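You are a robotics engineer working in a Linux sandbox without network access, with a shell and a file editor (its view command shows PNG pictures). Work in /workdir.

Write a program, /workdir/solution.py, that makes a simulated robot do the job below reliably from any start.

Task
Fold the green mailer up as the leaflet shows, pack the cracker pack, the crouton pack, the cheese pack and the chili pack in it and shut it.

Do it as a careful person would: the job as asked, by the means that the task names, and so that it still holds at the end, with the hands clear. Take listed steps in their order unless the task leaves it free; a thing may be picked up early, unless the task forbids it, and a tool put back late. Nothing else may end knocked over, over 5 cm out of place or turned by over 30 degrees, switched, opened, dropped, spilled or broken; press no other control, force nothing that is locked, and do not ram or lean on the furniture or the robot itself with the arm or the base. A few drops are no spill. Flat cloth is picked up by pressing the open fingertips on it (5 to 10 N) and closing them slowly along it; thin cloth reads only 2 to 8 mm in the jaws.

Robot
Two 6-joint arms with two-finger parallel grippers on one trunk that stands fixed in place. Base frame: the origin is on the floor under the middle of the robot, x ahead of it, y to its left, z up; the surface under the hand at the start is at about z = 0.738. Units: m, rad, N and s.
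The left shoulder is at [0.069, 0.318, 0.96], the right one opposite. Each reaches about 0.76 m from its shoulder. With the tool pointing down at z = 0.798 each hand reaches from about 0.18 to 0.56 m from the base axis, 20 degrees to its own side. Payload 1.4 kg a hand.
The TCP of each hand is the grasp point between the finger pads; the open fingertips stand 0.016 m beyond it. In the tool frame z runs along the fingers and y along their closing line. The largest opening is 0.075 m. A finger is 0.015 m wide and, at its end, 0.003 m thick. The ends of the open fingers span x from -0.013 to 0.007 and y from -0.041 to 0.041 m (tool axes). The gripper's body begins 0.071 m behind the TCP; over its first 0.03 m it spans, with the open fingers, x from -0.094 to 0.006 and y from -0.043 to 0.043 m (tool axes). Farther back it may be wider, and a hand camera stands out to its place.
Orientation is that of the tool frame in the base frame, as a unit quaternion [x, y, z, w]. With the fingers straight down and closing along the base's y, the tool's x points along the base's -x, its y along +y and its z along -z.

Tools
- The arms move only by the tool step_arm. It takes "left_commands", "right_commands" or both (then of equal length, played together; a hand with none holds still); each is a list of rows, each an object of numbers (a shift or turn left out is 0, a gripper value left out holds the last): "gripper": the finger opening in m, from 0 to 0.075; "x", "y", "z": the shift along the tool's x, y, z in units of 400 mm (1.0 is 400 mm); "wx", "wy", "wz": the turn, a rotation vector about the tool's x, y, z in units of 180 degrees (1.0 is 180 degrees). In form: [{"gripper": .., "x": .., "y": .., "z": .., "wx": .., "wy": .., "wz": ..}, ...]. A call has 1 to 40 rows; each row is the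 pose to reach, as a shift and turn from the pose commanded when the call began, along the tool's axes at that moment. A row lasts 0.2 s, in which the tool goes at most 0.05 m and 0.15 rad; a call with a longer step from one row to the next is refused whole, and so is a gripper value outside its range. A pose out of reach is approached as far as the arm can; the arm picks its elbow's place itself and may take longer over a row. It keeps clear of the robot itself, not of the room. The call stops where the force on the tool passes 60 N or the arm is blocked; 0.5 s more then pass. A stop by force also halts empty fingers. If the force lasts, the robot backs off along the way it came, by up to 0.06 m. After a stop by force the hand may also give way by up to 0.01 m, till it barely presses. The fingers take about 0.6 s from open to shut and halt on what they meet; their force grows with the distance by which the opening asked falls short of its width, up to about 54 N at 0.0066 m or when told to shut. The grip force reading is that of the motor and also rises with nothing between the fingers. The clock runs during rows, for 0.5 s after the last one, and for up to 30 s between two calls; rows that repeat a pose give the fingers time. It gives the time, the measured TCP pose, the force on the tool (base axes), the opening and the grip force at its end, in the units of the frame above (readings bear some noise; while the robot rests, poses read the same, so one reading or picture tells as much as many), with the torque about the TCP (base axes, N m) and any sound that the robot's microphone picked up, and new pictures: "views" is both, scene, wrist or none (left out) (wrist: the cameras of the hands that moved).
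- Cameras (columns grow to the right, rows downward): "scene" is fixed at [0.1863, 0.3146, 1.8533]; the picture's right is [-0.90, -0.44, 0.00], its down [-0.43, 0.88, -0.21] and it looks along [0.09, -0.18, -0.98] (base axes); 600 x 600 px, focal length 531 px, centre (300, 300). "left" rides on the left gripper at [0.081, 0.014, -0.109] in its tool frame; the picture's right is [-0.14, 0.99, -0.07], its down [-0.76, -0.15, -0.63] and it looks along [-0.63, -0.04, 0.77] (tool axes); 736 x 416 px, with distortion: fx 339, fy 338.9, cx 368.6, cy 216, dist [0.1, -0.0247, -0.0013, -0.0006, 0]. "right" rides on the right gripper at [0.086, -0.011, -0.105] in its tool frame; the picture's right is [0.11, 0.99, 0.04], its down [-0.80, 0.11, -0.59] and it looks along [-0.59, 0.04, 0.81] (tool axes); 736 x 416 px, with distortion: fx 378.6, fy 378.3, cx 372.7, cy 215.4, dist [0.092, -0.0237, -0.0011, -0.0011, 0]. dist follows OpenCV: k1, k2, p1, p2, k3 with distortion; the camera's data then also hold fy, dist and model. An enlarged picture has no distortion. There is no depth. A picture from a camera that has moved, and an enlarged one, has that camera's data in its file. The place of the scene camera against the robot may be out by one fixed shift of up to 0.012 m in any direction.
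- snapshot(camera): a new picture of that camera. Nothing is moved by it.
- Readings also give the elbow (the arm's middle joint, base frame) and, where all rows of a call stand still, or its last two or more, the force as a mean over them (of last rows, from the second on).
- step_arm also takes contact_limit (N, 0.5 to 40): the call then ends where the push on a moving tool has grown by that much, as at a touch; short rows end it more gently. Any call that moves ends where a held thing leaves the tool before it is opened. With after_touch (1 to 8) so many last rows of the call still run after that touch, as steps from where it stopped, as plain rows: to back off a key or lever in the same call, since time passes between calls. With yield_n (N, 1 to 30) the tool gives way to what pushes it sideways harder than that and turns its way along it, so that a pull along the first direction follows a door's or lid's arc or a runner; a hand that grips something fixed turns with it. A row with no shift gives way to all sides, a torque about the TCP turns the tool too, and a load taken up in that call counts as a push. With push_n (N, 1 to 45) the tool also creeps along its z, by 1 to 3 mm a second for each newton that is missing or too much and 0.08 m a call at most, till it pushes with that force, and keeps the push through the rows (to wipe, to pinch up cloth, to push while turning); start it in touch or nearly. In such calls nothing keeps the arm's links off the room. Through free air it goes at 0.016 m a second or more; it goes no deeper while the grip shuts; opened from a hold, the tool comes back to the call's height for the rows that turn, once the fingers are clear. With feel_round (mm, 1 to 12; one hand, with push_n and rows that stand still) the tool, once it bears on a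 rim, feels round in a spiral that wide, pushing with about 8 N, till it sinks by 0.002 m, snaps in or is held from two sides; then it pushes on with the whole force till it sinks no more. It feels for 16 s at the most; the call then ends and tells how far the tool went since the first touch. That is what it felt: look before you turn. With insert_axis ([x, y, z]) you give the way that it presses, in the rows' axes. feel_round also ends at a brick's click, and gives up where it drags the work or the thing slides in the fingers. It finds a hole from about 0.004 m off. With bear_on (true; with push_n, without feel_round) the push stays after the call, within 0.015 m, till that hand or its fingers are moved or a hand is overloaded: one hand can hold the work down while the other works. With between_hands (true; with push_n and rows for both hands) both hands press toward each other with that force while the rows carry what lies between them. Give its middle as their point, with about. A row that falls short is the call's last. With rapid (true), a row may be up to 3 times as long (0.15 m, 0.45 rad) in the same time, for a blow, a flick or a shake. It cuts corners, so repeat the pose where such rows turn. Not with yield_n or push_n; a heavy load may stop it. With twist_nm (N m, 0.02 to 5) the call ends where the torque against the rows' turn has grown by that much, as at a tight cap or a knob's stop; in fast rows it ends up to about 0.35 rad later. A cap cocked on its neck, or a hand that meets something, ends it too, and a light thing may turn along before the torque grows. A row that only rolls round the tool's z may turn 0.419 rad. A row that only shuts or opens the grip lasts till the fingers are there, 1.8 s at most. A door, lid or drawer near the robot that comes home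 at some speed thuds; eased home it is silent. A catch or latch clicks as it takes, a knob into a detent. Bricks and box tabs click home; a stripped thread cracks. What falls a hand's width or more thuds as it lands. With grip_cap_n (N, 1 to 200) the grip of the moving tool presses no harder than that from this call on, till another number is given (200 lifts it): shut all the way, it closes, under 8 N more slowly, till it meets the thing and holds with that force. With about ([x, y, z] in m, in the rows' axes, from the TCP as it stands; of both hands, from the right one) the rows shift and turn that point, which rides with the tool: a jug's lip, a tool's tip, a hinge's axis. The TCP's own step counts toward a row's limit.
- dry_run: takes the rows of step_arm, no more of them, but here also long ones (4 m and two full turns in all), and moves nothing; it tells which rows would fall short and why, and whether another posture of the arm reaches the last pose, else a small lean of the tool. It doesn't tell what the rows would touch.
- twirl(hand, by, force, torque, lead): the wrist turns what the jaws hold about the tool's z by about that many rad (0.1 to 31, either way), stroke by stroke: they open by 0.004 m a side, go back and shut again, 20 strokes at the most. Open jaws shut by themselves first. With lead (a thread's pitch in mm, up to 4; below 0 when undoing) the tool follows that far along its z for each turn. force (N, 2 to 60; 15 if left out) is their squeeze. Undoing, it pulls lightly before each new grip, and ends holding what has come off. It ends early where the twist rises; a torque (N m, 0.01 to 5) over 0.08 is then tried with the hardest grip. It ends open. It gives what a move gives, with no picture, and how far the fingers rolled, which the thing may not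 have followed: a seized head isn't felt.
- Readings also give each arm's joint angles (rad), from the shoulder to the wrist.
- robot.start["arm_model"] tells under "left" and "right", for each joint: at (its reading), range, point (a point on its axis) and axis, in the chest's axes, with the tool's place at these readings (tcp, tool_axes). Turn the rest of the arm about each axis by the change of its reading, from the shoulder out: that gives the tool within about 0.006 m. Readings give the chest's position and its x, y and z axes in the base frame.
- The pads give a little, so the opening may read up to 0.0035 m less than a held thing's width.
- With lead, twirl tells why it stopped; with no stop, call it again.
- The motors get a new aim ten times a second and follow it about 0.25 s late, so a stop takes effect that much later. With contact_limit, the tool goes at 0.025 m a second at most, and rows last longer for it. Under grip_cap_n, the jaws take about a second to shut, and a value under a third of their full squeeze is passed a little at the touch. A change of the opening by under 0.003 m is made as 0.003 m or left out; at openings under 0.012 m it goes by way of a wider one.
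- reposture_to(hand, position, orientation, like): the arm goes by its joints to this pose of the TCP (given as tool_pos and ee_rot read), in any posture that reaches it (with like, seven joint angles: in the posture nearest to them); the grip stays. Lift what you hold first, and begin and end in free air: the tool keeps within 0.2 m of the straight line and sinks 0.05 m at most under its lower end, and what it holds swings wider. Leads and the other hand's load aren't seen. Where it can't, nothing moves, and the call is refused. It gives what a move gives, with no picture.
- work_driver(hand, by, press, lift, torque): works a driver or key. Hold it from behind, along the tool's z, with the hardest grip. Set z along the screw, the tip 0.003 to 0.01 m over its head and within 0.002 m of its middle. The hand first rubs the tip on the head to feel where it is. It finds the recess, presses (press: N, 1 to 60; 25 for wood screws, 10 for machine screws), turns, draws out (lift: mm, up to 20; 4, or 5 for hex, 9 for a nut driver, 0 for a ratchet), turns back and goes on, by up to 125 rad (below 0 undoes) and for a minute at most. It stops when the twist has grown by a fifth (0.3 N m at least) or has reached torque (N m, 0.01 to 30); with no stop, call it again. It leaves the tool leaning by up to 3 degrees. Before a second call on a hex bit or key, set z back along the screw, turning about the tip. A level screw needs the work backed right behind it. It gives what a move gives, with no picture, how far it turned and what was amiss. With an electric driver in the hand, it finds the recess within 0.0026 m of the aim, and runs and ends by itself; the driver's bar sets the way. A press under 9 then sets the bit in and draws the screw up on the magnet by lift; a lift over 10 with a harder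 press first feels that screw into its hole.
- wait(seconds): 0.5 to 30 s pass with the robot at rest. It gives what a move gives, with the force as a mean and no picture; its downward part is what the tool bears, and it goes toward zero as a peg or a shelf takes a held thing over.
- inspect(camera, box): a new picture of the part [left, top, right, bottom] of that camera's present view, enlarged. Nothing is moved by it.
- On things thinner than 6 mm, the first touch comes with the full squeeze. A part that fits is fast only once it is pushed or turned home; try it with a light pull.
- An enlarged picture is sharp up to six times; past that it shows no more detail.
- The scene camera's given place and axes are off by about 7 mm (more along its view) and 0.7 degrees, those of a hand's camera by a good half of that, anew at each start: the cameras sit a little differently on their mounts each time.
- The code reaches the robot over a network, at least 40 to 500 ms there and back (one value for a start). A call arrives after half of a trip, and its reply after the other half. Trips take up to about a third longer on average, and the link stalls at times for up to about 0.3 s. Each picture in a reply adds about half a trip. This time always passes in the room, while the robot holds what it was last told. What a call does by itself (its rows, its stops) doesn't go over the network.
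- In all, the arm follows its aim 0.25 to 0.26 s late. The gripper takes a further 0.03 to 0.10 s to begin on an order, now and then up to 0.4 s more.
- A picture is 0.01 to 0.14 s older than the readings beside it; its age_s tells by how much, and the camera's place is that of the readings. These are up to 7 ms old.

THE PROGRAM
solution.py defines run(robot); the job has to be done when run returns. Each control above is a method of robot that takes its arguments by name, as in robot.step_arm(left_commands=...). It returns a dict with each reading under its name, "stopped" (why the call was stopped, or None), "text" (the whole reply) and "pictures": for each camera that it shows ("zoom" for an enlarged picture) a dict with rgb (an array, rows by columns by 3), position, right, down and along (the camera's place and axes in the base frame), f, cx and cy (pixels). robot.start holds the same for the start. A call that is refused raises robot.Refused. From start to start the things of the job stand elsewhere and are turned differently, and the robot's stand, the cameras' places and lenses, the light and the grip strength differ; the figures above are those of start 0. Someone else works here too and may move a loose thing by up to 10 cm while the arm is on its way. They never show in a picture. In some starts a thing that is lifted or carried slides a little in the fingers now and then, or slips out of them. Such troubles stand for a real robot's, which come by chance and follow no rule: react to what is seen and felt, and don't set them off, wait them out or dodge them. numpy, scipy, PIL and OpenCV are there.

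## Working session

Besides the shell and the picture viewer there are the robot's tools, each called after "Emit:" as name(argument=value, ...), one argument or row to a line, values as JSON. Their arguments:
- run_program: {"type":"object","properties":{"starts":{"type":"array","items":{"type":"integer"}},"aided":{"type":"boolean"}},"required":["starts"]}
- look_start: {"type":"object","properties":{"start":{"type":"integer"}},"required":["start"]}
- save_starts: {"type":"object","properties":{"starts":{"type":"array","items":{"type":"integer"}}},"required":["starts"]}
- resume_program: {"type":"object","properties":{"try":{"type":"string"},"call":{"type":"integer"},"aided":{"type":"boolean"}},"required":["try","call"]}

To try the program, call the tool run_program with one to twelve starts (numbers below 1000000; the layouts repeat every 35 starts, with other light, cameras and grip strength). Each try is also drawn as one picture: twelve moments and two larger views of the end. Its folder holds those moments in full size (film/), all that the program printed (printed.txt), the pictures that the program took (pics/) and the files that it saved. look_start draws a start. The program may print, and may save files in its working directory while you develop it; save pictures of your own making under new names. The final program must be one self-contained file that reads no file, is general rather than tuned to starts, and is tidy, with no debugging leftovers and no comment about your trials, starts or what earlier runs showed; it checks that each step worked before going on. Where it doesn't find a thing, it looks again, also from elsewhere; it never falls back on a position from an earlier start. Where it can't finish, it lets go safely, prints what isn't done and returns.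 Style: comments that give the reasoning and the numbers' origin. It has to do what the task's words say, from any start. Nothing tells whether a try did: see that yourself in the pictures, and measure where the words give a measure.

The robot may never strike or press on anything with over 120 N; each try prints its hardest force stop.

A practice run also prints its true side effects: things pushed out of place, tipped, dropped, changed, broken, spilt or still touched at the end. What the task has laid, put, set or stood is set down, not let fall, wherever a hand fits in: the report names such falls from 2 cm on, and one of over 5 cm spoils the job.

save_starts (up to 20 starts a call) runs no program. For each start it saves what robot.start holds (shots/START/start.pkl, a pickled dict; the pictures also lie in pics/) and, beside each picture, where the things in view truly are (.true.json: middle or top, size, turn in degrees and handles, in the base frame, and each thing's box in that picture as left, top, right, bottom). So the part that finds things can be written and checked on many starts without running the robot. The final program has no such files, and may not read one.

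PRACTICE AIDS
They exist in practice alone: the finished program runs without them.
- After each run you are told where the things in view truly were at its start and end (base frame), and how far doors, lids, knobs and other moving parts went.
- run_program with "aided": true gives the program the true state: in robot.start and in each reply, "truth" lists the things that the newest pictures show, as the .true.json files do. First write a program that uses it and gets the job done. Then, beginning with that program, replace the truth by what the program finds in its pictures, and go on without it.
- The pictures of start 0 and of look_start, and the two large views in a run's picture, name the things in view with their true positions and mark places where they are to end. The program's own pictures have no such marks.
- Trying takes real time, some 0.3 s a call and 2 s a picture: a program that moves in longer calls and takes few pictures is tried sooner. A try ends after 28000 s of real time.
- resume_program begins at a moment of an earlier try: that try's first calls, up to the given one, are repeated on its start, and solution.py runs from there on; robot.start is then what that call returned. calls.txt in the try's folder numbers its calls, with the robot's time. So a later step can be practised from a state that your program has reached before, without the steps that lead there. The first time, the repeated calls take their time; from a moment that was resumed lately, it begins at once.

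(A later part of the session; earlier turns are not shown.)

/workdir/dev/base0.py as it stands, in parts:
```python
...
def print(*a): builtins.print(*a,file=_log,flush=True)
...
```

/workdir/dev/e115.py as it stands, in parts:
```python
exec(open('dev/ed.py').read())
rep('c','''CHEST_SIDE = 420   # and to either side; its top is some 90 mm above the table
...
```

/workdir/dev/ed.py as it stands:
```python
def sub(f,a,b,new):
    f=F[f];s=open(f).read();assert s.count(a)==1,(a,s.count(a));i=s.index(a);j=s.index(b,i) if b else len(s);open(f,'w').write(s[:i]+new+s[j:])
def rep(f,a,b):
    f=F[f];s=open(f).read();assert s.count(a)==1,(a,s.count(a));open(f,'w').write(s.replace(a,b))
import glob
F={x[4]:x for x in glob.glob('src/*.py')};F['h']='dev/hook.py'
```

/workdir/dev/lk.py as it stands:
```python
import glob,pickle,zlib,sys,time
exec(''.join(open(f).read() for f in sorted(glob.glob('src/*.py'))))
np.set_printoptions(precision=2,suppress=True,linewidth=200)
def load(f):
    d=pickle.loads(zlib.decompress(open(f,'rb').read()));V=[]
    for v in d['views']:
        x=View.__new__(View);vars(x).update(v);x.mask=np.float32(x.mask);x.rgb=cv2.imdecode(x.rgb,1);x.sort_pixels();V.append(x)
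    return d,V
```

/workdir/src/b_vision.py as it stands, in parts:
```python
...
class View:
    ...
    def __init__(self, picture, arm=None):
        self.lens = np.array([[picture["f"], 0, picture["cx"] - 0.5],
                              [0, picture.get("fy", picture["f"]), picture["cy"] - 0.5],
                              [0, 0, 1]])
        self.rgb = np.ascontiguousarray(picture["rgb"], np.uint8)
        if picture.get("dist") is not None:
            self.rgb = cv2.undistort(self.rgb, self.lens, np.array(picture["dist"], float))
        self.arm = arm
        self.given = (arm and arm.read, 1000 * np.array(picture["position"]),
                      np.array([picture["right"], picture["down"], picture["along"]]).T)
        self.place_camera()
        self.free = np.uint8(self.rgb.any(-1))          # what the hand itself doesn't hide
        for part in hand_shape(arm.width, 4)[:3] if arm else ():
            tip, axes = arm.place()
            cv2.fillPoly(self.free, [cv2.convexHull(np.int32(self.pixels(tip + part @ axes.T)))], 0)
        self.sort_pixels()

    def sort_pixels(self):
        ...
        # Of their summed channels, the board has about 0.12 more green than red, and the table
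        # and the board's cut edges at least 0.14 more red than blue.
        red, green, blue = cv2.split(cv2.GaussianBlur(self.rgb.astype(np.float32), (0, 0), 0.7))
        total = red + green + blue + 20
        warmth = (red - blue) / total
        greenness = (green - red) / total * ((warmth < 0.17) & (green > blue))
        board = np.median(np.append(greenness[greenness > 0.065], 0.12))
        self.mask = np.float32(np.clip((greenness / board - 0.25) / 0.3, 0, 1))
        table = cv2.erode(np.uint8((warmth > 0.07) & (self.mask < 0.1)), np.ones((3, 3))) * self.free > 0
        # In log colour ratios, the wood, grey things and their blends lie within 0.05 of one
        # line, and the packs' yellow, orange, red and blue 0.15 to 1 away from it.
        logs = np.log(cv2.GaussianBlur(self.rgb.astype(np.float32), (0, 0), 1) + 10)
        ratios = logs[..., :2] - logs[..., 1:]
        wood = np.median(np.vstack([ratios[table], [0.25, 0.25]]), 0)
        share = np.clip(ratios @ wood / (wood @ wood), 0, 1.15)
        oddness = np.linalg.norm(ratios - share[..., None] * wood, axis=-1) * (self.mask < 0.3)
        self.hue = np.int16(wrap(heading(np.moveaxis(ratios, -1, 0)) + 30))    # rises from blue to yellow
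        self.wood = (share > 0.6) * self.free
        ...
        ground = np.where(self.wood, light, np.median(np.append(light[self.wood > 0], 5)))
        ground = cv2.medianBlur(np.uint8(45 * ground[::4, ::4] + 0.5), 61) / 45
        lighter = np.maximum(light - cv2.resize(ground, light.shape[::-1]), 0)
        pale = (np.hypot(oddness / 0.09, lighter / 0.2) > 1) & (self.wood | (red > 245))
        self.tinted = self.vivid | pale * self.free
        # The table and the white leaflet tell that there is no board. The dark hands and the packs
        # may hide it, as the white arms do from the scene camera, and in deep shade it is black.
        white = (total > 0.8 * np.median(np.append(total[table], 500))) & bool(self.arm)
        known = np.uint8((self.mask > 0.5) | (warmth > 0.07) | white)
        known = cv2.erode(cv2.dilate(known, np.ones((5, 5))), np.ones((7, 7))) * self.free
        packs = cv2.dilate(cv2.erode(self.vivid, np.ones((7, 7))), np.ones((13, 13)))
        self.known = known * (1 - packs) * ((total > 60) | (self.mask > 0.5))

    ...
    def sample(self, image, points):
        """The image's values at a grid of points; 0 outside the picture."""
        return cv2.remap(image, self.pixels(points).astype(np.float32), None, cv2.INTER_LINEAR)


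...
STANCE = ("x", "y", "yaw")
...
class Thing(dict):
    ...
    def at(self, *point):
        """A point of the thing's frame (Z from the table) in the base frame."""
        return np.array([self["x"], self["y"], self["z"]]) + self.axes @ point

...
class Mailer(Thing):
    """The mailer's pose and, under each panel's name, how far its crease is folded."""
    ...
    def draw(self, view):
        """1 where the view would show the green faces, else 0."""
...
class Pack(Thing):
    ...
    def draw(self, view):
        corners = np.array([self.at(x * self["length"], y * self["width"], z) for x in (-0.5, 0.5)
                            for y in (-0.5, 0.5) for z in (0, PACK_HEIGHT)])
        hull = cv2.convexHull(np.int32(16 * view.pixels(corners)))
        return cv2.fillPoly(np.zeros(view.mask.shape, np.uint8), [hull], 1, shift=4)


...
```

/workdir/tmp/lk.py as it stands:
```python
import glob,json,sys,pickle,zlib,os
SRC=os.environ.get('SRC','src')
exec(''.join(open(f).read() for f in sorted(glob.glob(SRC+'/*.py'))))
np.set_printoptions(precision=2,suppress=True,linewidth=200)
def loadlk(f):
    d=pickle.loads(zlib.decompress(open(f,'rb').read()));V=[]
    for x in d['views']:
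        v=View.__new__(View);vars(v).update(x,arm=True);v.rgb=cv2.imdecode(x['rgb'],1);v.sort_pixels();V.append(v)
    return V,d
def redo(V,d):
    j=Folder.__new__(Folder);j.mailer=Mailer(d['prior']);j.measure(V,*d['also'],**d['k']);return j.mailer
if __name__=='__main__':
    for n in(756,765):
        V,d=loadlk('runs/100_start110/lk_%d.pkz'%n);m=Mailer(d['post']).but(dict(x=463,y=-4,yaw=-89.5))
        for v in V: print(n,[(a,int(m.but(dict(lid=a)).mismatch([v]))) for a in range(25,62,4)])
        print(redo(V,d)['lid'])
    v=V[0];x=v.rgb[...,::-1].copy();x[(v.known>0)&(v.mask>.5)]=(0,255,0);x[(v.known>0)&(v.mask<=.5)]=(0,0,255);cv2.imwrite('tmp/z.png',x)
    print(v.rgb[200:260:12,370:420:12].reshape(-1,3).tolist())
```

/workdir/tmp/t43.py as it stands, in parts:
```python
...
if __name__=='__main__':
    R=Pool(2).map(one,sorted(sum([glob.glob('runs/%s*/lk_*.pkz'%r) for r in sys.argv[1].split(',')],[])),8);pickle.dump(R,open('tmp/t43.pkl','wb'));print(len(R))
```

View /workdir/tmp/z.jpg

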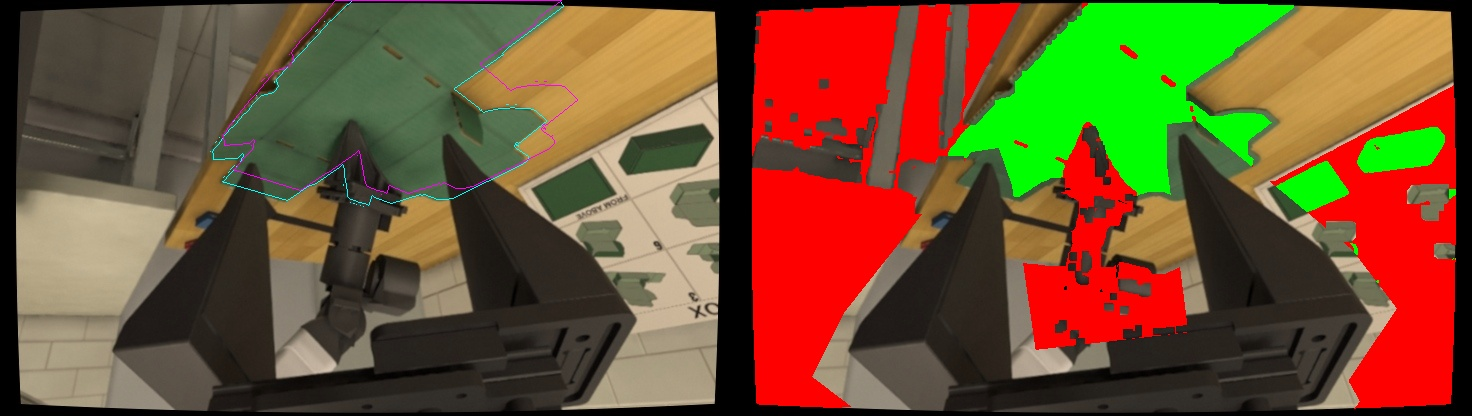

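```bash
cd /workdir && cat > tmp/t73.py <<'E'
from lk import *
rows=[]
for r in sorted(glob.glob('runs/*')):
    fs=sorted(glob.glob(r+'/lk_*.pkz'));got=0
    for f in fs[2:14]:
        d=pickle.loads(zlib.decompress(open(f,'rb').read()))
        if len(d['views'])!=2 or abs(d['views'][0]['position'][1]-d['views'][1]['position'][1])<400: continue
        V,d=loadlk(f);m=Mailer(d['post'])
        for s,v in zip('LR',V):
            rgb=cv2.GaussianBlur(v.rgb.astype(np.float32),(0,0),.7)
            hand=(cv2.erode(1-v.free,np.ones((15,15)))>0)&v.rgb.any(-1)
            g=np.median(rgb[hand],0)
            pts=np.array([[m.at(x,y,0) for x in (-230,-200,-170,170,200,230) for y in range(150,300,10)]])
            ok=v.sample(v.free,pts)[0]>0;w=np.median(v.sample(rgb,pts)[0][ok],0)
            ok=(v.mask>.9)&(m.draw(v)>0)&(v.free>0);b=np.median(rgb[ok],0)
            wa=lambda c:(c[0]-c[2])/(c.sum()+20)
            warm=(rgb[...,0]-rgb[...,2])/(rgb.sum(-1)+20);t=(warm>.07)&(v.free>0)&(v.mask<.1)
            rows.append((wa(g),r[5:].replace('start','')+s,g,wa(w),wa(w/g*g.mean()),np.median(warm[t]),(b[1]-b[0])/(b.sum()+20),((b/g)[1]-(b/g)[0])*g.mean()/(b.sum()+20)))
        break
rows.sort(key=lambda r:r[0])
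for r in rows[:6]+rows[len(rows)//2-1:len(rows)//2+2]+rows[-14:]: print('%.3f %-10s %s wood %.2f balanced %.2f used %.2f | green %.3f bal %.3f'%r)
A=np.array([r[3:] for r in rows]);print(len(rows),np.nanpercentile(A,(0,5,50,95,100),axis=0).round(3).T.tolist())
E
OMP_NUM_THREADS=1 python3 tmp/t73.py 2>&1 | grep -v -i warn
```

```text
-0.036 068_3R     [31.04 33.52 35.34] wood -0.05 balanced -0.01 used 0.08 | green 0.138 bal 0.119
-0.033 070_15L    [43.23 46.43 48.37] wood 0.12 balanced 0.15 used 0.13 | green 0.181 bal 0.163
-0.024 105_116L   [39.45 39.78 42.8 ] wood 0.13 balanced 0.15 used 0.14 | green 0.138 bal 0.139
-0.021 086_48L    [33.77 37.18 36.51] wood 0.14 balanced 0.17 used 0.15 | green 0.148 bal 0.120
-0.021 087_48L    [35.66 39.27 38.49] wood 0.14 balanced 0.17 used 0.15 | green 0.146 bal 0.118
-0.021 098_79L    [43.86 43.77 47.1 ] wood 0.13 balanced 0.15 used 0.14 | green 0.152 bal 0.156
0.037 105_141R   [46.34 44.67 40.75] wood 0.18 balanced 0.14 used 0.18 | green 0.151 bal 0.157
0.037 090_84L    [52.7  49.49 46.44] wood 0.13 balanced 0.09 used 0.13 | green 0.143 bal 0.159
0.037 112_99R    [42.14 36.92 37.08] wood 0.20 balanced 0.16 used 0.21 | green 0.087 bal 0.126
0.083 090_76L    [55.94 50.04 42.  ] wood 0.23 balanced 0.15 used 0.23 | green 0.119 bal 0.145
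0.085 108_140L   [46.54 40.52 34.57] wood 0.21 balanced 0.11 used 0.21 | green 0.133 bal 0.166
0.085 108_147R   [49.28 42.65 36.68] wood 0.23 balanced 0.15 used 0.23 | green 0.133 bal 0.169
0.087 069_1R     [41.76 35.79 30.66] wood 0.24 balanced 0.14 used 0.24 | green 0.118 bal 0.156
0.087 087_51R    [32.91 25.9  23.98] wood 0.24 balanced 0.14 used 0.24 | green 0.088 bal 0.155
0.087 110_59L    [44.55 39.58 32.61] wood 0.21 balanced 0.12 used 0.21 | green 0.112 bal 0.141
0.090 067_1R     [40.83 35.46 29.45] wood 0.21 balanced 0.11 used 0.24 | green 0.106 bal 0.140
0.092 110_61L    [42.51 35.88 30.63] wood 0.20 balanced 0.10 used 0.20 | green 0.122 bal 0.165
0.093 069_1L     [57.56 47.69 42.08] wood 0.21 balanced 0.10 used 0.21 | green 0.126 bal 0.176
0.099 112_64L    [45.6  39.2  32.07] wood 0.27 balanced 0.18 used 0.09 | green 0.100 bal 0.139
0.102 105_120L   [46.83 37.48 32.88] wood 0.19 balanced 0.07 used 0.18 | green 0.099 bal 0.162
0.103 112_97R    [37.79 31.34 25.9 ] wood 0.26 balanced 0.16 used 0.26 | green 0.103 bal 0.151
0.106 107_141L   [49.51 43.35 33.94] wood 0.24 balanced 0.13 used 0.24 | green 0.182 bal 0.206
0.109 066_1R     [46.47 38.74 31.53] wood 0.25 balanced 0.13 used 0.23 | green 0.104 bal 0.150
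280 [[-0.047, 0.113, 0.167, 0.233, 0.33], [-0.081, 0.075, 0.125, 0.184, 0.265], [0.08, 0.119, 0.169, 0.236, 0.317], [0.078, 0.095, 0.132, 0.173, 0.212], [0.117, 0.123, 0.15, 0.181, 0.222]]
```

```bash
cd /workdir && cp -r src tmp/src_112b && python3 - <<'E'
exec(open('dev/ed.py').read())
rep('b','''        table = cv2.erode(np.uint8((warmth > 0.07) & (self.mask < 0.1)), np.ones((3, 3))) * self.free > 0
''','''        # A camera's cast may make grey things up to 0.11 warm, which its own grey hand tells.
        hand = (cv2.dilate(self.free, np.ones((15, 15))) == 0) & self.rgb.any(-1)
        warm = warmth > max(np.median(np.append(warmth[hand], 0)) + 0.04, 0.07)
        table = cv2.erode(np.uint8(warm & (self.mask < 0.1)), np.ones((3, 3))) * self.free > 0
''')
rep('b','(self.mask > 0.5) | (warmth > 0.07) | white','(self.mask > 0.5) | warm | white')
E
cat > tmp/t74.py <<'E'
from lk import *
# redo stored looks; report stance error against the truth
out={}
for r in sys.argv[2:]:
    for f in sorted(glob.glob('runs/%s/lk_*.pkz'%r.replace('_','_start'))):
        V,d=loadlk(f)
        try: m=redo(V,d)
        except Exception as e: print(f,e);continue
        out[f]=dict(m)
pickle.dump(out,open(sys.argv[1],'wb'))
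E
R="112_64 112_97 110_61 110_59 108_147 108_140 105_120"
(SRC=tmp/src_112b OMP_NUM_THREADS=1 python3 tmp/t74.py tmp/o1.pkl $R & OMP_NUM_THREADS=1 python3 tmp/t74.py tmp/o2.pkl $R; wait)
cat > tmp/t75.py <<'E'
from lk import *
a,b=(pickle.load(open('tmp/o%d.pkl'%k,'rb')) for k in (1,2));n=0
for f in a:
    df={k:(round(a[f].get(k,0),1),round(b[f][k],1)) for k in b[f] if abs(a[f].get(k,0)-b[f][k])>(2 if k in STANCE else 3)}
    if df:
        d=pickle.loads(zlib.decompress(open(f,'rb').read()));T=d.get('T',{})
        tr={k:(T.get('green mailer '+k,{}).get('now') if k not in STANCE else (T['green mailer']['centre'],T['green mailer']['yaw']) if 'green mailer' in T else None) for k in df}
        print(f[5:],{k:tuple(map(float,v)) for k,v in df.items()},tr)
print(len(a))
E
python3 tmp/t75.py
```

```text
112_start64/lk_292.pkz {'y': (1.0, -1.9)} {'y': ([0.462, 0.002, 0.742], -89.0)}
112_start64/lk_366.pkz {'x': (453.7, 463.9), 'y': (34.6, -1.5), 'yaw': (-101.3, -88.7)} {'x': ([0.463, 0.001, 0.742], -89.0), 'y': ([0.463, 0.001, 0.742], -89.0), 'yaw': ([0.463, 0.001, 0.742], -89.0)}
112_start64/lk_390.pkz {'x': (447.1, 455.9), 'y': (46.0, 1.0)} {'x': ([0.456, 0.005, 0.742], -93.0), 'y': ([0.456, 0.005, 0.742], -93.0)}
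112_start64/lk_401.pkz {'x': (453.5, 455.6), 'y': (40.4, 0.8)} {'x': ([0.456, 0.005, 0.742], -93.0), 'y': ([0.456, 0.005, 0.742], -93.0)}
112_start64/lk_412.pkz {'x': (451.0, 455.5), 'y': (41.3, 0.1)} {'x': ([0.456, 0.004, 0.742], -93.0), 'y': ([0.456, 0.004, 0.742], -93.0)}
112_start64/lk_423.pkz {'x': (451.6, 454.8), 'y': (35.1, 0.1)} {'x': ([0.456, 0.004, 0.742], -93.0), 'y': ([0.456, 0.004, 0.742], -93.0)}
112_start97/lk_422.pkz {'right front ear': (93.6, 90.1)} {'right front ear': 93.0}
112_start97/lk_551.pkz {'right inner wall': (-5.6, 0.4)} {'right inner wall': -0.0}
110_start59/lk_827.pkz {'tuck flap': (82.0, 88.0)} {'tuck flap': 88.6}
108_start147/lk_321.pkz {'left front ear': (86.9, 90.3)} {'left front ear': 92.2}
108_start140/lk_335.pkz {'left front ear': (82.5, 86.0)} {'left front ear': 89.9}
108_start140/lk_701.pkz {'x': (397.3, 392.5), 'yaw': (-89.5, -92.1)} {'x': ([0.392, 0.015, 0.739], -92.0), 'yaw': ([0.392, 0.015, 0.739], -92.0)}
108_start140/lk_747.pkz {'lid': (74.3, 70.6)} {'lid': 67.0}
105_start120/lk_801.pkz {'tuck flap': (22.9, 16.8)} {'tuck flap': 20.9}
254
```

```bash
cd /workdir && cat src/f_shut.py; T=1 V='jaws|set_down|^REAL' W=150 bash dev/sec.sh 112_99 beR fw | grep -E 'LOOK|wall' | cut -c1-150 | head -70
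```

```text
# ---------------------------------------------------------------- shutting

RIM = 66.0                             # the height of the tray's walls
HINGE = Crease((0, 64, 64.6), UP, 184, np.array([0.0, -1.0, 0.0]))      # of the lid
SHUT_X = 460       # any nearer, the hands that turn the lid would bring their cameras to the chest


def flap_edge(lid, flap):
    """The middle of the tuck flap's free edge at these angles."""
    return HINGE.at(lid, 124.6) + 58 * HINGE.along(lid + flap)


def flat_on(lean):
    """Axes of the left hand that turn its fingers' flat side to the tray, leaning off it."""
    return rx(lean) @ ry(-35) @ downward(180)


class Closer(Packer):
    """Shuts the lid with its wings and its tuck flap inside. The right hand holds the mailer,
    and the left one works near it, or the mailer would swivel."""

    def side_views(self, sides):
        """Views in which the lid and its flap show in profile."""
        def beside(side):
            return self.mailer.aim((200 * side, -80, 150), ry(25 * side) @ downward(90 * side - 90),
                                   grip=75, swing=True, pace=40)

        self.rig.move({side: [beside(side)] * 2 for side in sides})
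        return [self.rig.view(side) for side in sides]

    def wing_aim(self, side, wing, lid, press=0, **more):
        """The aim that grips a wing by its corner. The hand stands 38 degrees off the crease, which
        its sloping side must not cross, and leans 77 at most, or its camera meets the table."""
        folded = rx(lid) @ rz(-side * wing)
        axes = folded @ ry(min(38, 77 - lid) * side) @ downward(90 * side - 90)
        tip = HINGE.centre + (92.2 * side, 0, 0) + folded @ (40 * side, 0, 90) + axes @ (3, 0, 10)
        return self.mailer.aim(tip, axes, -press * UP, pace=6, **more)

    def take_wing(self, side):
        name = SIDE_NAME[side] + " lid wing"
        self.grip(side, lambda: self.wing_aim(side, self.mailer[name], self.mailer["lid"]),
                  lid=(0, 40), **{name: (0, 90)})
        return self.mailer[name]

    def leave_wing(self, side):
        eased = Aim(*self.arms[side].place(), pace=8)
        self.rig.go(side, eased, replace(eased, grip=20))
        self.rig.go(side, *[eased.shifted(self.mailer.axes @ by, grip=20) for by in (
            (0, -32, 10), (50 * side, -32, 15), (110 * side, -20, 70))])

    def flap_aim(self, lid, press=0):
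        """The left hand's grip on the tuck flap before it is folded."""
        slope = lid - max(lid - 46, 0) * 0.3      # a flap bent ahead would tip the mailer
        tip = HINGE.at(lid, 124.6) + 30 * HINGE.along(slope) + (-45, 0, 0)
        return self.mailer.aim(tip, rx(slope) @ ry(-25) @ downward(180), -press * UP, pace=6)

    def wings_in(self):
        """Both hands fold the wings and by them bring the lid half down, where they enter the
        tray. The right one stays, as the lid would spring up again, and the left takes the flap."""
        def both(*rows, **options):
            self.rig.move({side: [self.wing_aim(side, max(wing, start[side]), *row) for wing, *row in rows]
                           for side in self.arms}, **options)

        self.square_up(20)
        for _ in range(3):
            start = {side: self.take_wing(side) for side in (RIGHT, LEFT)}
            # It is lifted a little on the way to its place; dragged by its lid, it would tip over.
            both(*[(wing, 0, 0.5) for wing in np.linspace(0, 95, 9)], (95, 0, -4), (95, 0, -4))
            self.mailer.update({"left lid wing": 89, "right lid wing": 89}, **self.square(SHUT_X))
            both(*[(95, 0, -4)] * 3, (95, 0, 0), (95, 10, 2), (95, 20, 2), (95, 30, 3))
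            # For the last of the way the grip is light, so that the wings can turn in it.
            both((95, 30, 3), (94, 40, 4), *[(92, 52, 5)] * 10, grip_cap_n=5)
            self.pinch(RIGHT)
            self.leave_wing(LEFT)
            self.look([LEFT], earlier=self.side_views([LEFT]), lid=(0, 70))
            # A wing that comes down on a wall stops the lid before 30 degrees.
            if self.mailer["lid"] > 36:
                with suppress(Trouble):
                    self.grip(LEFT, lambda: self.flap_aim(self.mailer["lid"] - 2), 52, lid=(30, 70))
                    return
            self.leave_wing(RIGHT)
            self.look(lid=(0, 40), left_lid_wing=(30, 90), right_lid_wing=(30, 90))
        raise Trouble("the lid's wings won't enter the tray")

    def lid_aim(self, lid, press, x=60, radius=98):
        """The right fingertips bear on the lid. Pushing straight down they would slide off it,
        and square to it they would shove the mailer away; so they push in between."""
        return self.mailer.aim(HINGE.at(lid, radius, 2) + (x, 0, 0), ry(40) @ downward(-90),
                               press * HINGE.along(150 + lid / 3), pace=5)

    def lower_lid(self):
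        """Half open, the lid is too steep to be pressed on. So the left hand draws it down by
        its flap, and only then hands it over to the right fingertips."""
        self.leave_wing(RIGHT)
        self.rig.go(LEFT, *[self.flap_aim(lid, 3) for lid in np.linspace(self.mailer["lid"], 70, 4)])
        self.look([RIGHT], lid=(50, 85))
        self.come_down(RIGHT, *[self.lid_aim(self.mailer["lid"] - 2, f) for f in (0, 3, 3)], height=75)
        loose = Aim(*self.arms[LEFT].place(), pace=10)
        self.rig.go(LEFT, loose, replace(loose, grip=50), loose.shifted(-52 * loose.axes[:, 2], grip=50),
                    loose.shifted(self.mailer.axes @ (-100, -45, 60), grip=50, pace=25))

    def bend_flap(self):
        """The left hand bends the flap down over the front wall, which breaks its crease. That
        levers the lid's front up, so the right hand holds the lid down near its hinge."""
        def aim(angle, share=1.3):      # an unbroken crease takes more than it yields at
            return self.mailer.aim(edge.at(angle, 38, 4), flat_on(10), share * edge.push(angle, 38), pace=6)

        edge, hold = Crease((35, -65.5, 64), (0, -1, 0), 175, -UP), partial(self.lid_aim, radius=40)
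        self.rig.go(RIGHT, *[self.lid_aim(a, 4) for a in np.linspace(self.mailer["lid"], 88, 4)],
                    *[self.lid_aim(*row) for row in ((90, 9), (90, 9), (88, 3), (72, 1), (55, 0))],
                    *[hold(*row) for row in ((35, 0), (35, 0), (65, 2), (80, 8), (90, 20), (90, 20))])
        self.look([LEFT], lid=(60, 92))
        self.come_down(LEFT, aim(-18), height=60)
        self.braced(LEFT, *map(aim, np.linspace(0, 60, 6)), aim(60), aim(60))
        self.braced(LEFT, aim(40, 0.4), aim(0))
        self.rig.go(LEFT, aim(-18).shifted(self.mailer.axes @ (-80, -40, 70), pace=20))
        self.withdraw(sides=[LEFT])
        self.rig.go(RIGHT, hold(85, 5), hold(65, 1), hold(35, 0))
        self.let_go(RIGHT)

    def flap_seen(self, sides=(LEFT, RIGHT)):
        """Where the flap's edge is."""
        self.measure(self.side_views(sides), lid=(35, 95), tuck_flap=(4, 112))
        return flap_edge(self.mailer["lid"], self.mailer["tuck flap"])

    def recentre(self):
        """Takes the mailer between the fingertips of both hands and slides it back to its place."""
        def aim(side, out, up, push, pace):
            return Aim(self.mailer.at(out * side, 0, up), rx(47 * side) @ downward(-90 * side),
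                       self.mailer.axes @ (-push * side, 0, push / 8), pace=pace)

        def both(*rows):
            self.rig.move({side: [aim(side, *row) for row in rows] for side in self.arms})

        both((160, 110, 0, 30), (125, 35, 0, 15), (108, 35, 0, 6), *[(108, 35, 6, 6)] * 2)
        self.mailer.update(self.square(SHUT_X))
        both(*[(108, 35, 6, 6)] * 3, (108, 35, 0, 6), (130, 35, 0, 10), (170, 120, 0, 30))

    def raise_lid(self):
        """Lifts the lid by the flap's edge, which leans on the side of the left fingers."""
        def aim(lid, push, back=0):
            _, y, z = flap_edge(lid, self.mailer["tuck flap"])
            return self.mailer.aim((38, y + 2 - back, max(z - 24, 10)), flat_on(30),
                                   (0, push, push / 2), pace=6)

        lids = [lid for lid in np.arange(self.mailer["lid"], 40, -2)
                if flap_edge(lid, self.mailer["tuck flap"])[2] < 128]
        self.come_down(LEFT, aim(lids[0], 0, 42), height=90)
        self.braced(LEFT, aim(lids[0], 0, 6), *map(aim, lids, np.linspace(2.5, 1, len(lids))))
        self.lift_off(LEFT, self.mailer.axes @ (-60, -55, 60))

    def shoehorn(self):
        """Folds the flap under by its edge, with the side of the left fingers, and sets these just
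        inside the front wall, where they will guide it down."""
        def aim(y, z, lean, push, lift=0.0, x=45):
            return self.mailer.aim((x, y, z), flat_on(lean), (0, push, lift), pace=5)

        _, y, z = flap_edge(self.mailer["lid"], self.mailer["tuck flap"]) - (0, 4, 16)
        self.come_down(LEFT, aim(y - 18, z, 0, 0, x=68), height=70)
        # The crease yields at 3.7 N square to the flap's edge, or at half of that if it has been
        # folded under before. End on, it takes more at first.
        push = np.interp(self.mailer["tuck flap"], (33, 48), (3.4, 1.8))
        self.braced(LEFT, aim(y, z, 0, 0.6 * push, x=68), aim(y + 8, z - 2, 0, 1.5 * push, -1, x=68),
                    aim(-78, 82, 10, 1.2 * push, x=62))
        for _ in range(4):
            reached = self.braced(LEFT, *[aim(-50, 78, 17, push, 0.3)] * 2)
            lag = -50 - self.mailer.local(self.arms[LEFT].place()[0])[1]
            if lag < 2.5 or not reached:
                break
            push += min(0.25 * lag, 2)
        self.braced(LEFT, aim(-50, 60, 17, push, -0.5), *[aim(-51, 48, 17, push - 1, -1.5)] * 2,
                    *[aim(-55, 48, 22, 0, -1)] * 3)
        self.lift_off(RIGHT, self.mailer.axes @ (40, 0, 100))

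    def tuck_in(self, edge):
        rim = self.mailer.aim((99, 0, RIM), ry(40) @ downward(-90), pace=10)
        self.rig.go(RIGHT, rim.shifted(rim.axes @ (0, 0, -70), swing=True, pace=40))
        self.come_down(RIGHT, *[replace(rim, force=-f * UP) for f in (0, 3, 25)], height=12)
        # The lid has to rise as the flap is pushed under it. For that the flap's edge must stand
        # 35 mm higher than the lid's crease, and the wings' friction may keep it lower.
        for _ in range(3):
            if edge[2] < 100:
                self.raise_lid()
                edge = self.flap_seen([LEFT])
        self.shoehorn()
        # At 72 degrees the flap is 20 mm down in the tray, and the fingers must make room.
        self.come_down(RIGHT, *[self.lid_aim(*row, 67) for row in (
            (54, 0), (62, 4), (68, 6), (72, 7), (72, 7))], height=45)
        # The fingertip lags by up to 10 degrees, and by more if the flap has caught on something.
        # It stays where it has met the lid, or it would swivel the mailer as that comes free.
        touch = self.mailer.local(self.arms[RIGHT].place()[0])
        press = partial(self.lid_aim, x=touch[0], radius=np.hypot(*(touch - HINGE.centre)[1:]))
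        entered = HINGE.angle_of(touch) > 58
        self.rig.move({LEFT: [Aim(*self.arms[LEFT].place(), pace=6)],
                       RIGHT: [press(72, 6) if entered else press(HINGE.angle_of(touch), 5)]})
        horn = self.arms[LEFT].aim
        self.rig.go(LEFT, horn.shifted(self.mailer.axes @ (0, -14, 40), force=2 * UP),
                    horn.shifted(self.mailer.axes @ (0, -60, 55), pace=12),
                    horn.shifted(self.mailer.axes @ (-70, -60, 100), pace=25))
        if entered:
            self.rig.go(RIGHT, press(82, 7), *[press(90, 9)] * 3)
        self.let_go(RIGHT)

    def shut(self):
        self.wings_in()
        self.lower_lid()
        self.bend_flap()
        pressed = False
        for _ in range(10):
            edge = self.flap_seen()
            tucked = edge[1] > -72 and edge[2] < RIM - 10
            if tucked and pressed and self.mailer["lid"] > 87:
                self.withdraw()
                return
            if self.mailer.off(self.mailer.but(self.square(SHUT_X))) > 30:
                self.recentre()
            elif not tucked:
                self.tuck_in(edge)
                pressed = False
            else:
                self.come_down(RIGHT, *[self.lid_aim(a, f, 0) for a, f in (
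                    (78, 0), (88, 4), (90, 15), (90, 15))], height=50)
                self.let_go(RIGHT)
                pressed = True
        raise Trouble("the lid won't stay shut")


# ---------------------------------------------------------------- the job

class Job(Closer):
    def steps(self):
        return [("finding the mailer and the packs", self.survey),
                ("laying the mailer out", self.lay_out),
                ("folding the mailer up", self.fold_tray),
                ("packing the four packs", self.pack_up),
                ("shutting the lid", self.shut)]

    def give_up(self):
        """Puts back what is held and takes the hands away, as far as they can still be moved."""
        for side, arm in self.arms.items():
            with suppress(Trouble, self.rig.robot.Refused):
                if self.load and self.load[0] == side:
                    home = self.load[1]
                    self.rig.go(side, arm.aim.shifted(80 * UP), home.shifted(80 * UP, swing=True))
                    self.set_down(side, home, 75)
                self.let_go(side)


def run(robot):
    job = Job(robot)
    steps = job.steps()
    for done, (_, step) in enumerate(steps):
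        try:
            step()
        except Exception as trouble:        # whatever it is, the hands have to let go
            job.give_up()
            print(f"Stopped, as {trouble}. Not done: {', '.join(what for what, _ in steps[done:])}.")
            return
    print("The mailer is folded, packed and shut.")
LOOK 0.2s #323 t=785 est(461.2 8.3 -86.5) d(-0.2 -0.3 1.5 -0.5) tilt0 
LOOK 0.4s #341 t=826 est(457.6 5.5 -86.8) d(0.4 -0.5 1.5 -0.2) tilt0 
LOOK 0.1s #347 t=841 est(458.1 3.7 -86.9) d(0.9 1.3 1.5 -0.1) tilt0 
LOOK 0.4s #361 t=874 est(518.8 3.9 -101.6) d(-0.8 -1.9 1.5 -0.4) tilt0 
LOOK 0.3s #366 t=885 est(514.3 3.7 -101.3) d(-0.3 -2.7 1.5 -0.7) tilt0 
LOOK 0.2s #380 t=914 est(462.0 2.6 -89.5) d(1.0 -0.6 1.5 -0.5) tilt0 
LOOK 0.1s #386 t=928 est(462.1 1.1 -89.7) d(0.9 0.9 1.5 -0.3) tilt0 
LOOK 0.3s #398 t=955 est(484.8 5.6 -93.8) d(0.2 -1.6 1.5 -0.2) tilt0 
LOOK 0.2s #403 t=966 est(480.9 5.4 -93.7) d(0.1 -2.4 1.5 -0.3) tilt0 
LOOK 0.1s #409 t=979 est(481.7 5.0 -93.8) d(0.3 -2.0 1.5 -0.2) tilt0 
LOOK 0.3s #420 t=1004 est(502.1 4.5 -97.9) d(-3.1 -0.5 1.5 -1.1) tilt0 
LOOK 0.2s #425 t=1015 est(496.8 2.9 -97.9) d(-1.8 -0.9 1.5 -0.1) tilt0 
LOOK 0.2s #439 t=1040 est(463.6 -1.3 -89.4) d(-1.6 -0.7 1.5 -0.6) tilt0 
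LOOK 0.1s #446 t=1056 est(464.1 -3.2 -89.4) d(-2.1 2.2 1.5 -0.6) tilt0 
LOOK 0.2s #458 t=1082 est(470.7 0.3 -91.3) d(-2.7 -0.3 1.5 -0.7) tilt0 
LOOK 0.2s #469 t=1107 est(469.9 0.4 -91.5) d(-0.9 -0.4 1.5 -0.5) tilt0 
```

```bash
cd /workdir && T=1 V='jaws|set_down|^REAL' W=170 bash dev/sec.sh 112_99 packed end | tail -42 | head -26; cat src/a_core.py | sed -n '/^class Rig/,$p'
```

```text
 #924 side_views:6 l tip[-202 -84 150] off[-2 -4 0] w75 F[-0.1 -0.2 2.1] d(5 -21 -5) llw=88 rlw=88
LOOK 1.7s #926 t=2079 est(432.9 -2.2 -99.3) d(0.1 -1.8 1.5 -0.7) tilt0 l=?/65 tf=?/22 llw=88/89 rlw=88/89 
 #927 both:1 l tip[-106 2 38] off[2 2 3] w0 F[6.1 0.4 -0.2] d(1 1 -1) llw=89 rlw=89
 #928 both:1 l tip[-170 -1 116] off[0 -1 -4] w0 F[-0.4 -0.1 0.9] d(-2 -27 -2) llw=88 rlw=88
 #929 side_views:6 l tip[-201 -78 148] off[-1 2 -2] w75 F[0.2 -0.2 -0.3] d(-2 -27 -2) llw=88 rlw=88
LOOK 1.8s #931 t=2095 est(431.9 2.4 -92.5) d(1.1 -0.4 1.5 0.5) tilt0 l=?/65 tf=?/21 llw=88/89 rlw=88/89 
 #932 both:1 l tip[-107 1 37] off[1 1 2] w0 F[6.3 0.4 -0.4] d(0 1 1) llw=89 rlw=89
 #933 both:1 l tip[-172 -2 115] off[-2 -2 -5] w0 F[0.5 0.1 -0.4] d(-0 -27 -1) llw=88 rlw=88
 #934 side_views:6 l tip[-203 -78 148] off[-3 2 -2] w75 F[0.7 -0.1 -1.1] d(-0 -27 -1) llw=88 rlw=88
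LOOK 1.7s #936 t=2111 est(431.6 1.4 -91.5) d(1.4 -1.4 1.5 0.5) tilt0 l=?/64 tf=?/21 llw=88/89 rlw=88/89 
 #937 both:1 l tip[-107 2 39] off[1 2 4] w0 F[6.5 0.4 -0.8] d(0 1 0) llw=89 rlw=89
 #938 both:1 l tip[-172 -2 115] off[-2 -2 -5] w0 F[0.8 0.3 -0.8] d(-1 -27 -1) llw=88 rlw=88
 #939 side_views:6 l tip[-201 -78 150] off[-1 2 0] w75 F[0.5 0.1 -1.8] d(-1 -27 -1) llw=88 rlw=88
LOOK 1.9s #941 t=2126 est(431.5 2.0 -91.6) d(1.5 -1.0 1.5 0.6) tilt0 l=?/64 tf=?/22 llw=88/89 rlw=88/89 
 #942 both:1 l tip[-107 1 37] off[1 1 2] w0 F[6.3 0.3 -0.3] d(-0 2 1) llw=89 rlw=89
 #943 both:1 l tip[-171 -2 116] off[-1 -2 -4] w0 F[-0.3 -0.2 0.8] d(-1 -27 -1) llw=88 rlw=88
 #944 side_views:6 l tip[-199 -77 147] off[1 3 -3] w75 F[-0.2 -0.2 0.1] d(-1 -27 -1) llw=88 rlw=88
LOOK 1.7s #946 t=2142 est(431.8 2.0 -91.7) d(1.2 -1.0 1.5 0.7) tilt0 l=?/64 tf=?/21 llw=88/89 rlw=88/89 
 #947 both:1 l tip[-107 0 37] off[1 0 2] w0 F[6.2 0.3 -0. ] d(-0 1 1) llw=89 rlw=89
 #948 both:1 l tip[-172 -2 116] off[-2 -2 -4] w0 F[0.5 0.3 -0.4] d(-1 -27 -1) llw=88 rlw=88
 #949 side_views:6 l tip[-201 -80 150] off[-1 0 0] w75 F[0.3 0. -0.6] d(-1 -27 -1) llw=88 rlw=88
LOOK 1.7s #951 t=2157 est(431.7 2.2 -91.5) d(1.3 -1.2 1.5 0.5) tilt0 l=?/64 tf=?/21 llw=88/89 rlw=88/89 
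 #952 both:1 l tip[-107 3 38] off[1 3 3] w0 F[7.2 0.9 -1.5] d(0 1 0) llw=89 rlw=89
 #953 both:1 l tip[-169 -3 117] off[1 -3 -3] w0 F[-0.9 -0.1 1.9] d(-1 -27 -1) llw=88 rlw=88
 #954 side_views:6 l tip[-202 -77 148] off[-2 3 -2] w75 F[0.4 -0.2 -1. ] d(-1 -27 -1) llw=88 rlw=88
LOOK 1.9s #956 t=2173 est(431.7 2.3 -91.1) d(1.3 -1.3 1.5 0.1) tilt0 l=?/64 tf=?/20 llw=88/89 rlw=88/89 
class Rig:
    """The robot, moved by aims. Rows are relative, so it keeps count of what it has sent."""

    def __init__(self, robot):
        self.robot = robot
        self.arms = {side: Arm(side) for side in (LEFT, RIGHT)}
        self.clicks = 0
        self.note(robot.start)
        for arm in self.arms.values():
            self.adopt(arm)

    def note(self, reply):
        self.clicks += str(reply.get("heard")).count("click")
        for arm in self.arms.values():
            axes = Rotation.from_quat(reply[arm.name + "_ee_rot"]).as_matrix()
            tip = 1000 * np.array(reply[arm.name + "_tool_pos"]) + axes @ TCP_TO_TIP
            arm.read, arm.width = arm.solve(tip, axes), 1000 * reply[arm.name + "_width"]
            arm.squeeze = reply[arm.name + "_grasp_force"]
        return reply

    @staticmethod
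    def adopt(arm, q=None):
        """Takes the joint angles q, or else those at which the arm stands, as its command."""
        arm.aim = Aim(*arm.place(q), grip=arm.aim.grip if arm.aim else arm.width)
        arm.trim *= 0
        arm.sent, arm.adrift = arm.between(arm.aim, 1), True

    def anchor(self, side):
        """In free air, command the present aim outright, which puts the count right."""
        arm = self.arms[side]
        try:
            if arm.adrift:
                self.note(self.robot.reposture_to(
                    hand=arm.name, position=(arm.sent[0] / 1000).tolist(),
                    orientation=Rotation.from_matrix(arm.sent[1]).as_quat().tolist()))
            arm.adrift = False
        except self.robot.Refused:
            pass

    def restore(self, side):
        """Takes up again the aim, and with it the push, that a stop has wiped out."""
        arm = self.arms[side]
        aims, trim = {hand: [other.aim] for hand, other in self.arms.items()}, arm.trim.copy()
        self.adopt(arm)
        self.anchor(side)
        arm.trim = trim
        self.move(aims)

    def settle(self, side):
        """Friction and weight leave a free hand up to 7 mm off its aim; this trims that out."""
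        arm = self.arms[side]
        for _ in range(3):
            if np.linalg.norm(arm.place()[0] - arm.aim.tip) < 1.5:
                break
            arm.trim = np.clip(arm.command(arm.aim) - arm.read, -0.025, 0.025)
            self.go(side, arm.aim)

    def go(self, side, *aims, **options):
        return self.move({side: aims}, **options)

    def move(self, paths, **options):
        """Leads the hands through their lists of aims, in step. False if they were stopped."""
        arms = [self.arms[side] for side in paths]
        track, stages = [[(*arm.sent, arm.aim.grip) for arm in arms]], [0]
        for i in range(max(map(len, paths.values()))):
            pairs = [(arm, paths[arm.side][min(i, len(paths[arm.side]) - 1)]) for arm in arms]
            for arm, aim in pairs:
                arm.trim *= not aim.swing
            least = max(arm.rows_to(aim) for arm, aim in pairs)
            for count in range(least, 4 * least + 4):
                leg = [[(*arm.between(aim, k / count), aim.grip) for arm, aim in pairs]
                       for k in range(1, count + 1)]
                # A row may go 50 mm and 0.15 rad.
                if all(np.linalg.norm(b[0] - a[0]) < 48 and np.trace(a[1].T @ b[1]) > 2.979
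                       for old, new in zip(track[-1:] + leg, leg) for a, b in zip(old, new)):
                    break
            else:
                raise Trouble("an arm has no smooth way to where it is needed")
            track += leg
            stages += [i] * count
            for arm, aim in pairs:
                arm.aim = replace(aim, swing=False)
        for first in range(1, len(track), 40):
            commands = {}
            for arm, poses in zip(arms, zip(*track[first:first + 40])):
                start, frame = arm.sent
                commands[arm.name + "_commands"] = [
                    dict(zip(("x", "y", "z", "wx", "wy", "wz", "gripper"), map(float, (
                        *(tcp - start) @ frame / 400, *turn_of(frame.T @ axes) / np.pi,
                        np.clip(grip, 0, 75) / 1000)))) for tcp, axes, grip in poses]
                arm.sent = poses[-1][:2]
            reply = self.note(self.robot.step_arm(**commands, **options))
            # After a stop the command is where the arm stands, also that of an arm at rest; after
            # a row that would meet the robot itself, it is about that row.
            short = re.search(r"out of reach[^:]*: rows? (\d+)", reply["text"])
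            if short or reply["stopped"]:
                for arm, (tcp, axes, _) in zip(arms, track[first + int(short[1]) - 2 if short else 0]):
                    self.adopt(arm, short and arm.solve(tcp + axes @ TCP_TO_TIP, axes))
                    self.anchor(arm.side)
                for side in self.arms.keys() - paths.keys() if reply["stopped"] else ():
                    self.restore(side)
                # The robot stops where it loses a thing, or where a panel slides off one finger.
                row = re.search(r"stopped in row (\d+).*left the tool", reply["text"])
                if not row:
                    return False
                for arm in arms:
                    arm.lost_at = arm.place()[0]
                stage = stages[first + int(row[1]) - 1]
                return self.move({side: path[stage:] or path[-1:] for side, path in paths.items()},
                                 **options)
        return True

    def view(self, side):
        arm = self.arms[side]
        return View(self.robot.snapshot(camera=arm.name)["pictures"][arm.name], arm)

    def overview(self):
        return View(self.robot.snapshot(camera="scene")["pictures"]["scene"])
```

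```bash
cd /workdir && python3 - <<'E'
import glob,re
for f in sorted(glob.glob('runs/1*/log.txt')+glob.glob('runs/09*/log.txt')):
    L=open(f).read().split('\n');out=[]
    for i,l in enumerate(L):
        if re.search(r'both:1 l tip\[-1[67]\d ',l):
            a=[x for x in L[:i] if x.startswith('LOOK')][-1:];b=[x for x in L[i:] if x.startswith('LOOK')][:1]
            if a and b: out.append(re.search(r'est(\(.*?\))',a[0])[1]+'>'+re.search(r'est(\(.*?\))',b[0])[1])
    if out: print(f[5:-8],*out[:3])
E
grep -n -A3 -E '^ *93[23]\b' runs/112_start99/calls.txt | cut -c1-400 | head; sed -n '/^class Aim/,/^class Rig/p' src/a_core.py
```

```text
107_start141 (463.2 0.3 -90.2)>(441.8 -18.2 -110.1) (441.8 -18.2 -110.1)>(448.9 0.9 -97.8) (448.9 0.9 -97.8)>(443.8 32.7 -77.4)
108_start140 (448.8 -9.4 -98.7)>(450.5 -0.1 -91.6)
108_start143 (449.7 -11.4 -98.0)>(451.1 0.8 -92.2)
110_start59 (448.1 -16.7 -100.1)>(448.9 0.2 -93.1)
110_start62 (442.4 -13.1 -94.4)>(441.3 -2.5 -90.8)
112_start57 (456.5 -11.5 -102.9)>(457.3 -0.4 -92.1)
112_start58 (436.5 -7.9 -97.2)>(435.4 1.1 -91.9) (438.5 -7.1 -97.0)>(438.0 0.2 -91.5)
112_start95 (433.1 -8.2 -98.2)>(433.9 -0.3 -91.3) (437.4 -5.3 -97.7)>(438.3 0.8 -91.7)
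112_start97 (446.7 -20.1 -95.7)>(447.3 1.1 -91.3)
112_start99 (432.9 -2.2 -99.3)>(431.9 2.4 -92.5) (431.9 2.4 -92.5)>(431.6 1.4 -91.5) (431.6 1.4 -91.5)>(431.5 2.0 -91.6)
932:932 2103.5 s step_arm
933:933 2108.6 s step_arm
934-934 2110.6 s step_arm
935-935 2111.1 s snapshot
936-936 2111.9 s snapshot
class Aim:
    """Where the middle of the fingertips shall be, and the force they shall exert there."""
    tip: np.ndarray
    axes: np.ndarray
    force: np.ndarray = (0.0, 0.0, 0.0)
    grip: float = 0.0                  # opening
    pace: float = 30.0                 # travel per row of 0.2 s
    swing: bool = False                # go evenly by the joints, not in a straight line
    at: np.ndarray = (0.0, 0.0, 0.0)   # where on the hand the force acts, if not at the tips

    def shifted(self, by, **changes):
        return replace(self, tip=self.tip + by, **changes)


class Arm:
    """Kinematics of one arm, both as the readings have it and as it truly stands."""

    def __init__(self, side):
        self.side, self.name = side, SIDE_NAME[side]
        self.shoulder = np.array([60.0, -300.0 * side, 960.0])
        self.trim = np.zeros(6)
        self.assume(0 * ERROR_SPREAD)
        self.read = self.width = self.squeeze = None
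        self.sent = self.aim = self.adrift = self.lost_at = None

    def chain(self, q, at=(0, 0, 0)):
        """Tip and tool axes as read at joint angles q, and a hand's point's speed per joint."""
        plane = turn([0, 0, q[0]])
        place = self.shoulder + plane[:, 0] * SHOULDER_OUT
        pivots, spindles = [self.shoulder], [UP] + [plane[:, 1]] * 3
        for length, pitch in ((UPPER_ARM, q[1]), (FOREARM, q[1] + q[2] - ELBOW_BEND),
                              (WRIST_LINK, sum(q[1:4]))):
            pivots.append(place)
            place = place + length * (plane[:, 0] * np.sin(pitch) + UP * np.cos(pitch))
        wrist = plane @ turn([0, sum(q[1:4]), 0]) @ turn([q[4], 0, 0])
        axes = wrist @ turn([0, 0, q[5]])
        tip = place + axes @ WRIST_TO_TIP
        spindles += [wrist[:, 0], wrist[:, 2]]
        return tip, axes, np.cross(spindles, tip + axes @ at - np.array(pivots + [place, place]))

    def solve(self, tip, axes):
        """The inverse of chain. Out of reach, the elbow's angle comes out below its range."""
        wrist = tip - axes @ WRIST_TO_TIP - self.shoulder
        bearing = np.arctan2(wrist[1], wrist[0])
        local = turn([0, 0, -bearing]) @ axes
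        pitch = np.arctan2(local[0, 2], local[2, 2]) % (2 * np.pi)
        out = np.hypot(*wrist[:2]) - SHOULDER_OUT - WRIST_LINK * np.sin(pitch)
        up = wrist[2] - WRIST_LINK * np.cos(pitch)
        stretch = (out ** 2 + up ** 2 - UPPER_ARM ** 2 - FOREARM ** 2) / (2 * UPPER_ARM * FOREARM)
        bend = np.arccos(np.clip(stretch, -1, 1))
        lift = np.arctan2(out, up) - np.arctan2(FOREARM * np.sin(bend),
                                                UPPER_ARM + FOREARM * np.cos(bend))
        elbow = bend + ELBOW_BEND
        return np.array([bearing, lift, elbow, pitch - lift - elbow,
                         -np.arcsin(np.clip(local[1, 2], -1, 1)),
                         np.arctan2(local[1, 0], local[1, 1])])

    def assume(self, scores):
        """Sets the errors, each given in spreads from its mean. In the middle of its reach the tip
        is read about right, so the frame is shifted against what the joints' errors do there."""
        self.scores, self.error = scores, ERROR_MEAN + scores * ERROR_SPREAD
        q = self.solve(self.shoulder + MID_REACH, downward(180))
        self.shift = (self.error[12:15] - self.slack(q) @ self.chain(q)[2]
                      - np.cross(self.error[15:18], MID_REACH))

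    def slack(self, q):
        """How far the joints truly stand from their readings q."""
        return self.error[:6] - self.error[6:12] * self.chain(q)[2][:, 2] / 1000

    def fade(self, q):
        """The share of the frame's shift and turn that holds; it shrinks as the arm stretches."""
        pitches, links = (q[1], q[1] + q[2] - ELBOW_BEND), (UPPER_ARM, FOREARM)
        span = turn([0, 0, q[0]]) @ (np.sin(pitches) @ links, 0, np.cos(pitches) @ links)
        stretch = abs(self.shift @ span) / (UPPER_ARM * FOREARM) + 1e-9
        return np.clip(ELBOW_ERROR * np.sin(q[2] - ELBOW_BEND) / stretch, 0, 1)

    def place(self, q=None):
        """True tip and tool axes at the readings q (the latest if left out)."""
        q = self.read if q is None else q
        q = q + self.slack(q)
        (tip, axes, _), share = self.chain(q), self.fade(q)
        lean = turn(share * self.error[15:18])
        return self.shoulder + share * self.shift + lean @ (tip - self.shoulder), lean @ axes

    def camera(self, q, position, axes):
        """True place and axes of the hand's camera from those that its picture gives."""
        read_tip, read_axes, _ = self.chain(q)
        tip, tool = self.place(q)
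        return (tip + tool @ ((position - read_tip) @ read_axes + self.error[18:21]),
                tool @ turn(self.error[21:24]) @ read_axes.T @ axes)

    def command(self, aim):
        """Joint angles to command for an aim."""
        share = 1.0
        for _ in range(8):
            lean = turn(share * self.error[15:18])
            q = self.solve(self.shoulder + (aim.tip - self.shoulder - share * self.shift) @ lean,
                           lean.T @ aim.axes)
            share += 0.7 * (self.fade(q) - share)
            if share == 1:
                break
        return (q - self.slack(q - self.error[:6]) + self.trim
                + self.chain(q, aim.at)[2] @ aim.force / JOINT_SPRING)

    def margin(self, *aims):
        """The least room (rad) that these aims leave to the end of a joint's range."""
        q = np.array([self.command(aim) for aim in aims])
        return min((q - JOINT_LOW).min(), (JOINT_HIGH - q).min())

    def digging(self, aim, way):
        """How much harder the tip bears down for each N that holds it back on this way. As on a
        shovel, friction jams it on the table once this passes 1."""
        speeds = self.chain(self.command(aim))[2]
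        force = np.linalg.solve(speeds.T / JOINT_SPRING @ speeds, way)
        return -force[2] / (force @ way)

    def rows_to(self, aim):
        """How many rows the way from the present aim to this one takes."""
        q0, q1 = self.command(self.aim), self.command(aim)
        (tip0, axes0, _), (tip1, axes1, _) = self.chain(q0), self.chain(q1)
        angle = max(np.linalg.norm(turn_of(axes0.T @ axes1)), np.abs(q1 - q0).max() / 1.5)
        return int(max(np.linalg.norm(tip1 - tip0) / aim.pace, angle / 0.12)) + 1

    def between(self, aim, share):
        """The TCP pose to send at this share of the way from the present aim to this one."""
        old = self.aim
        if aim.swing:
            q = (1 - share) * self.command(old) + share * self.command(aim)
        else:
            q = self.command(Aim(old.tip + share * (aim.tip - old.tip),
                                 old.axes @ turn(share * turn_of(old.axes.T @ aim.axes)),
                                 old.force + share * np.subtract(aim.force, old.force),
                                 at=old.at + share * np.subtract(aim.at, old.at)))
        tip, axes, _ = self.chain(np.clip(q, JOINT_LOW, JOINT_HIGH))
        # The robot stops a camera that comes within 95 mm of the shoulder's axis, so it goes round.
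        out = (tip + axes @ CAMERA - self.shoulder) * (1, 1, 0)
        if aim.swing and share < 1:
            tip += out * max(110 / np.linalg.norm(out) - 1, 0)
        return tip - axes @ TCP_TO_TIP, axes


class Rig:
```

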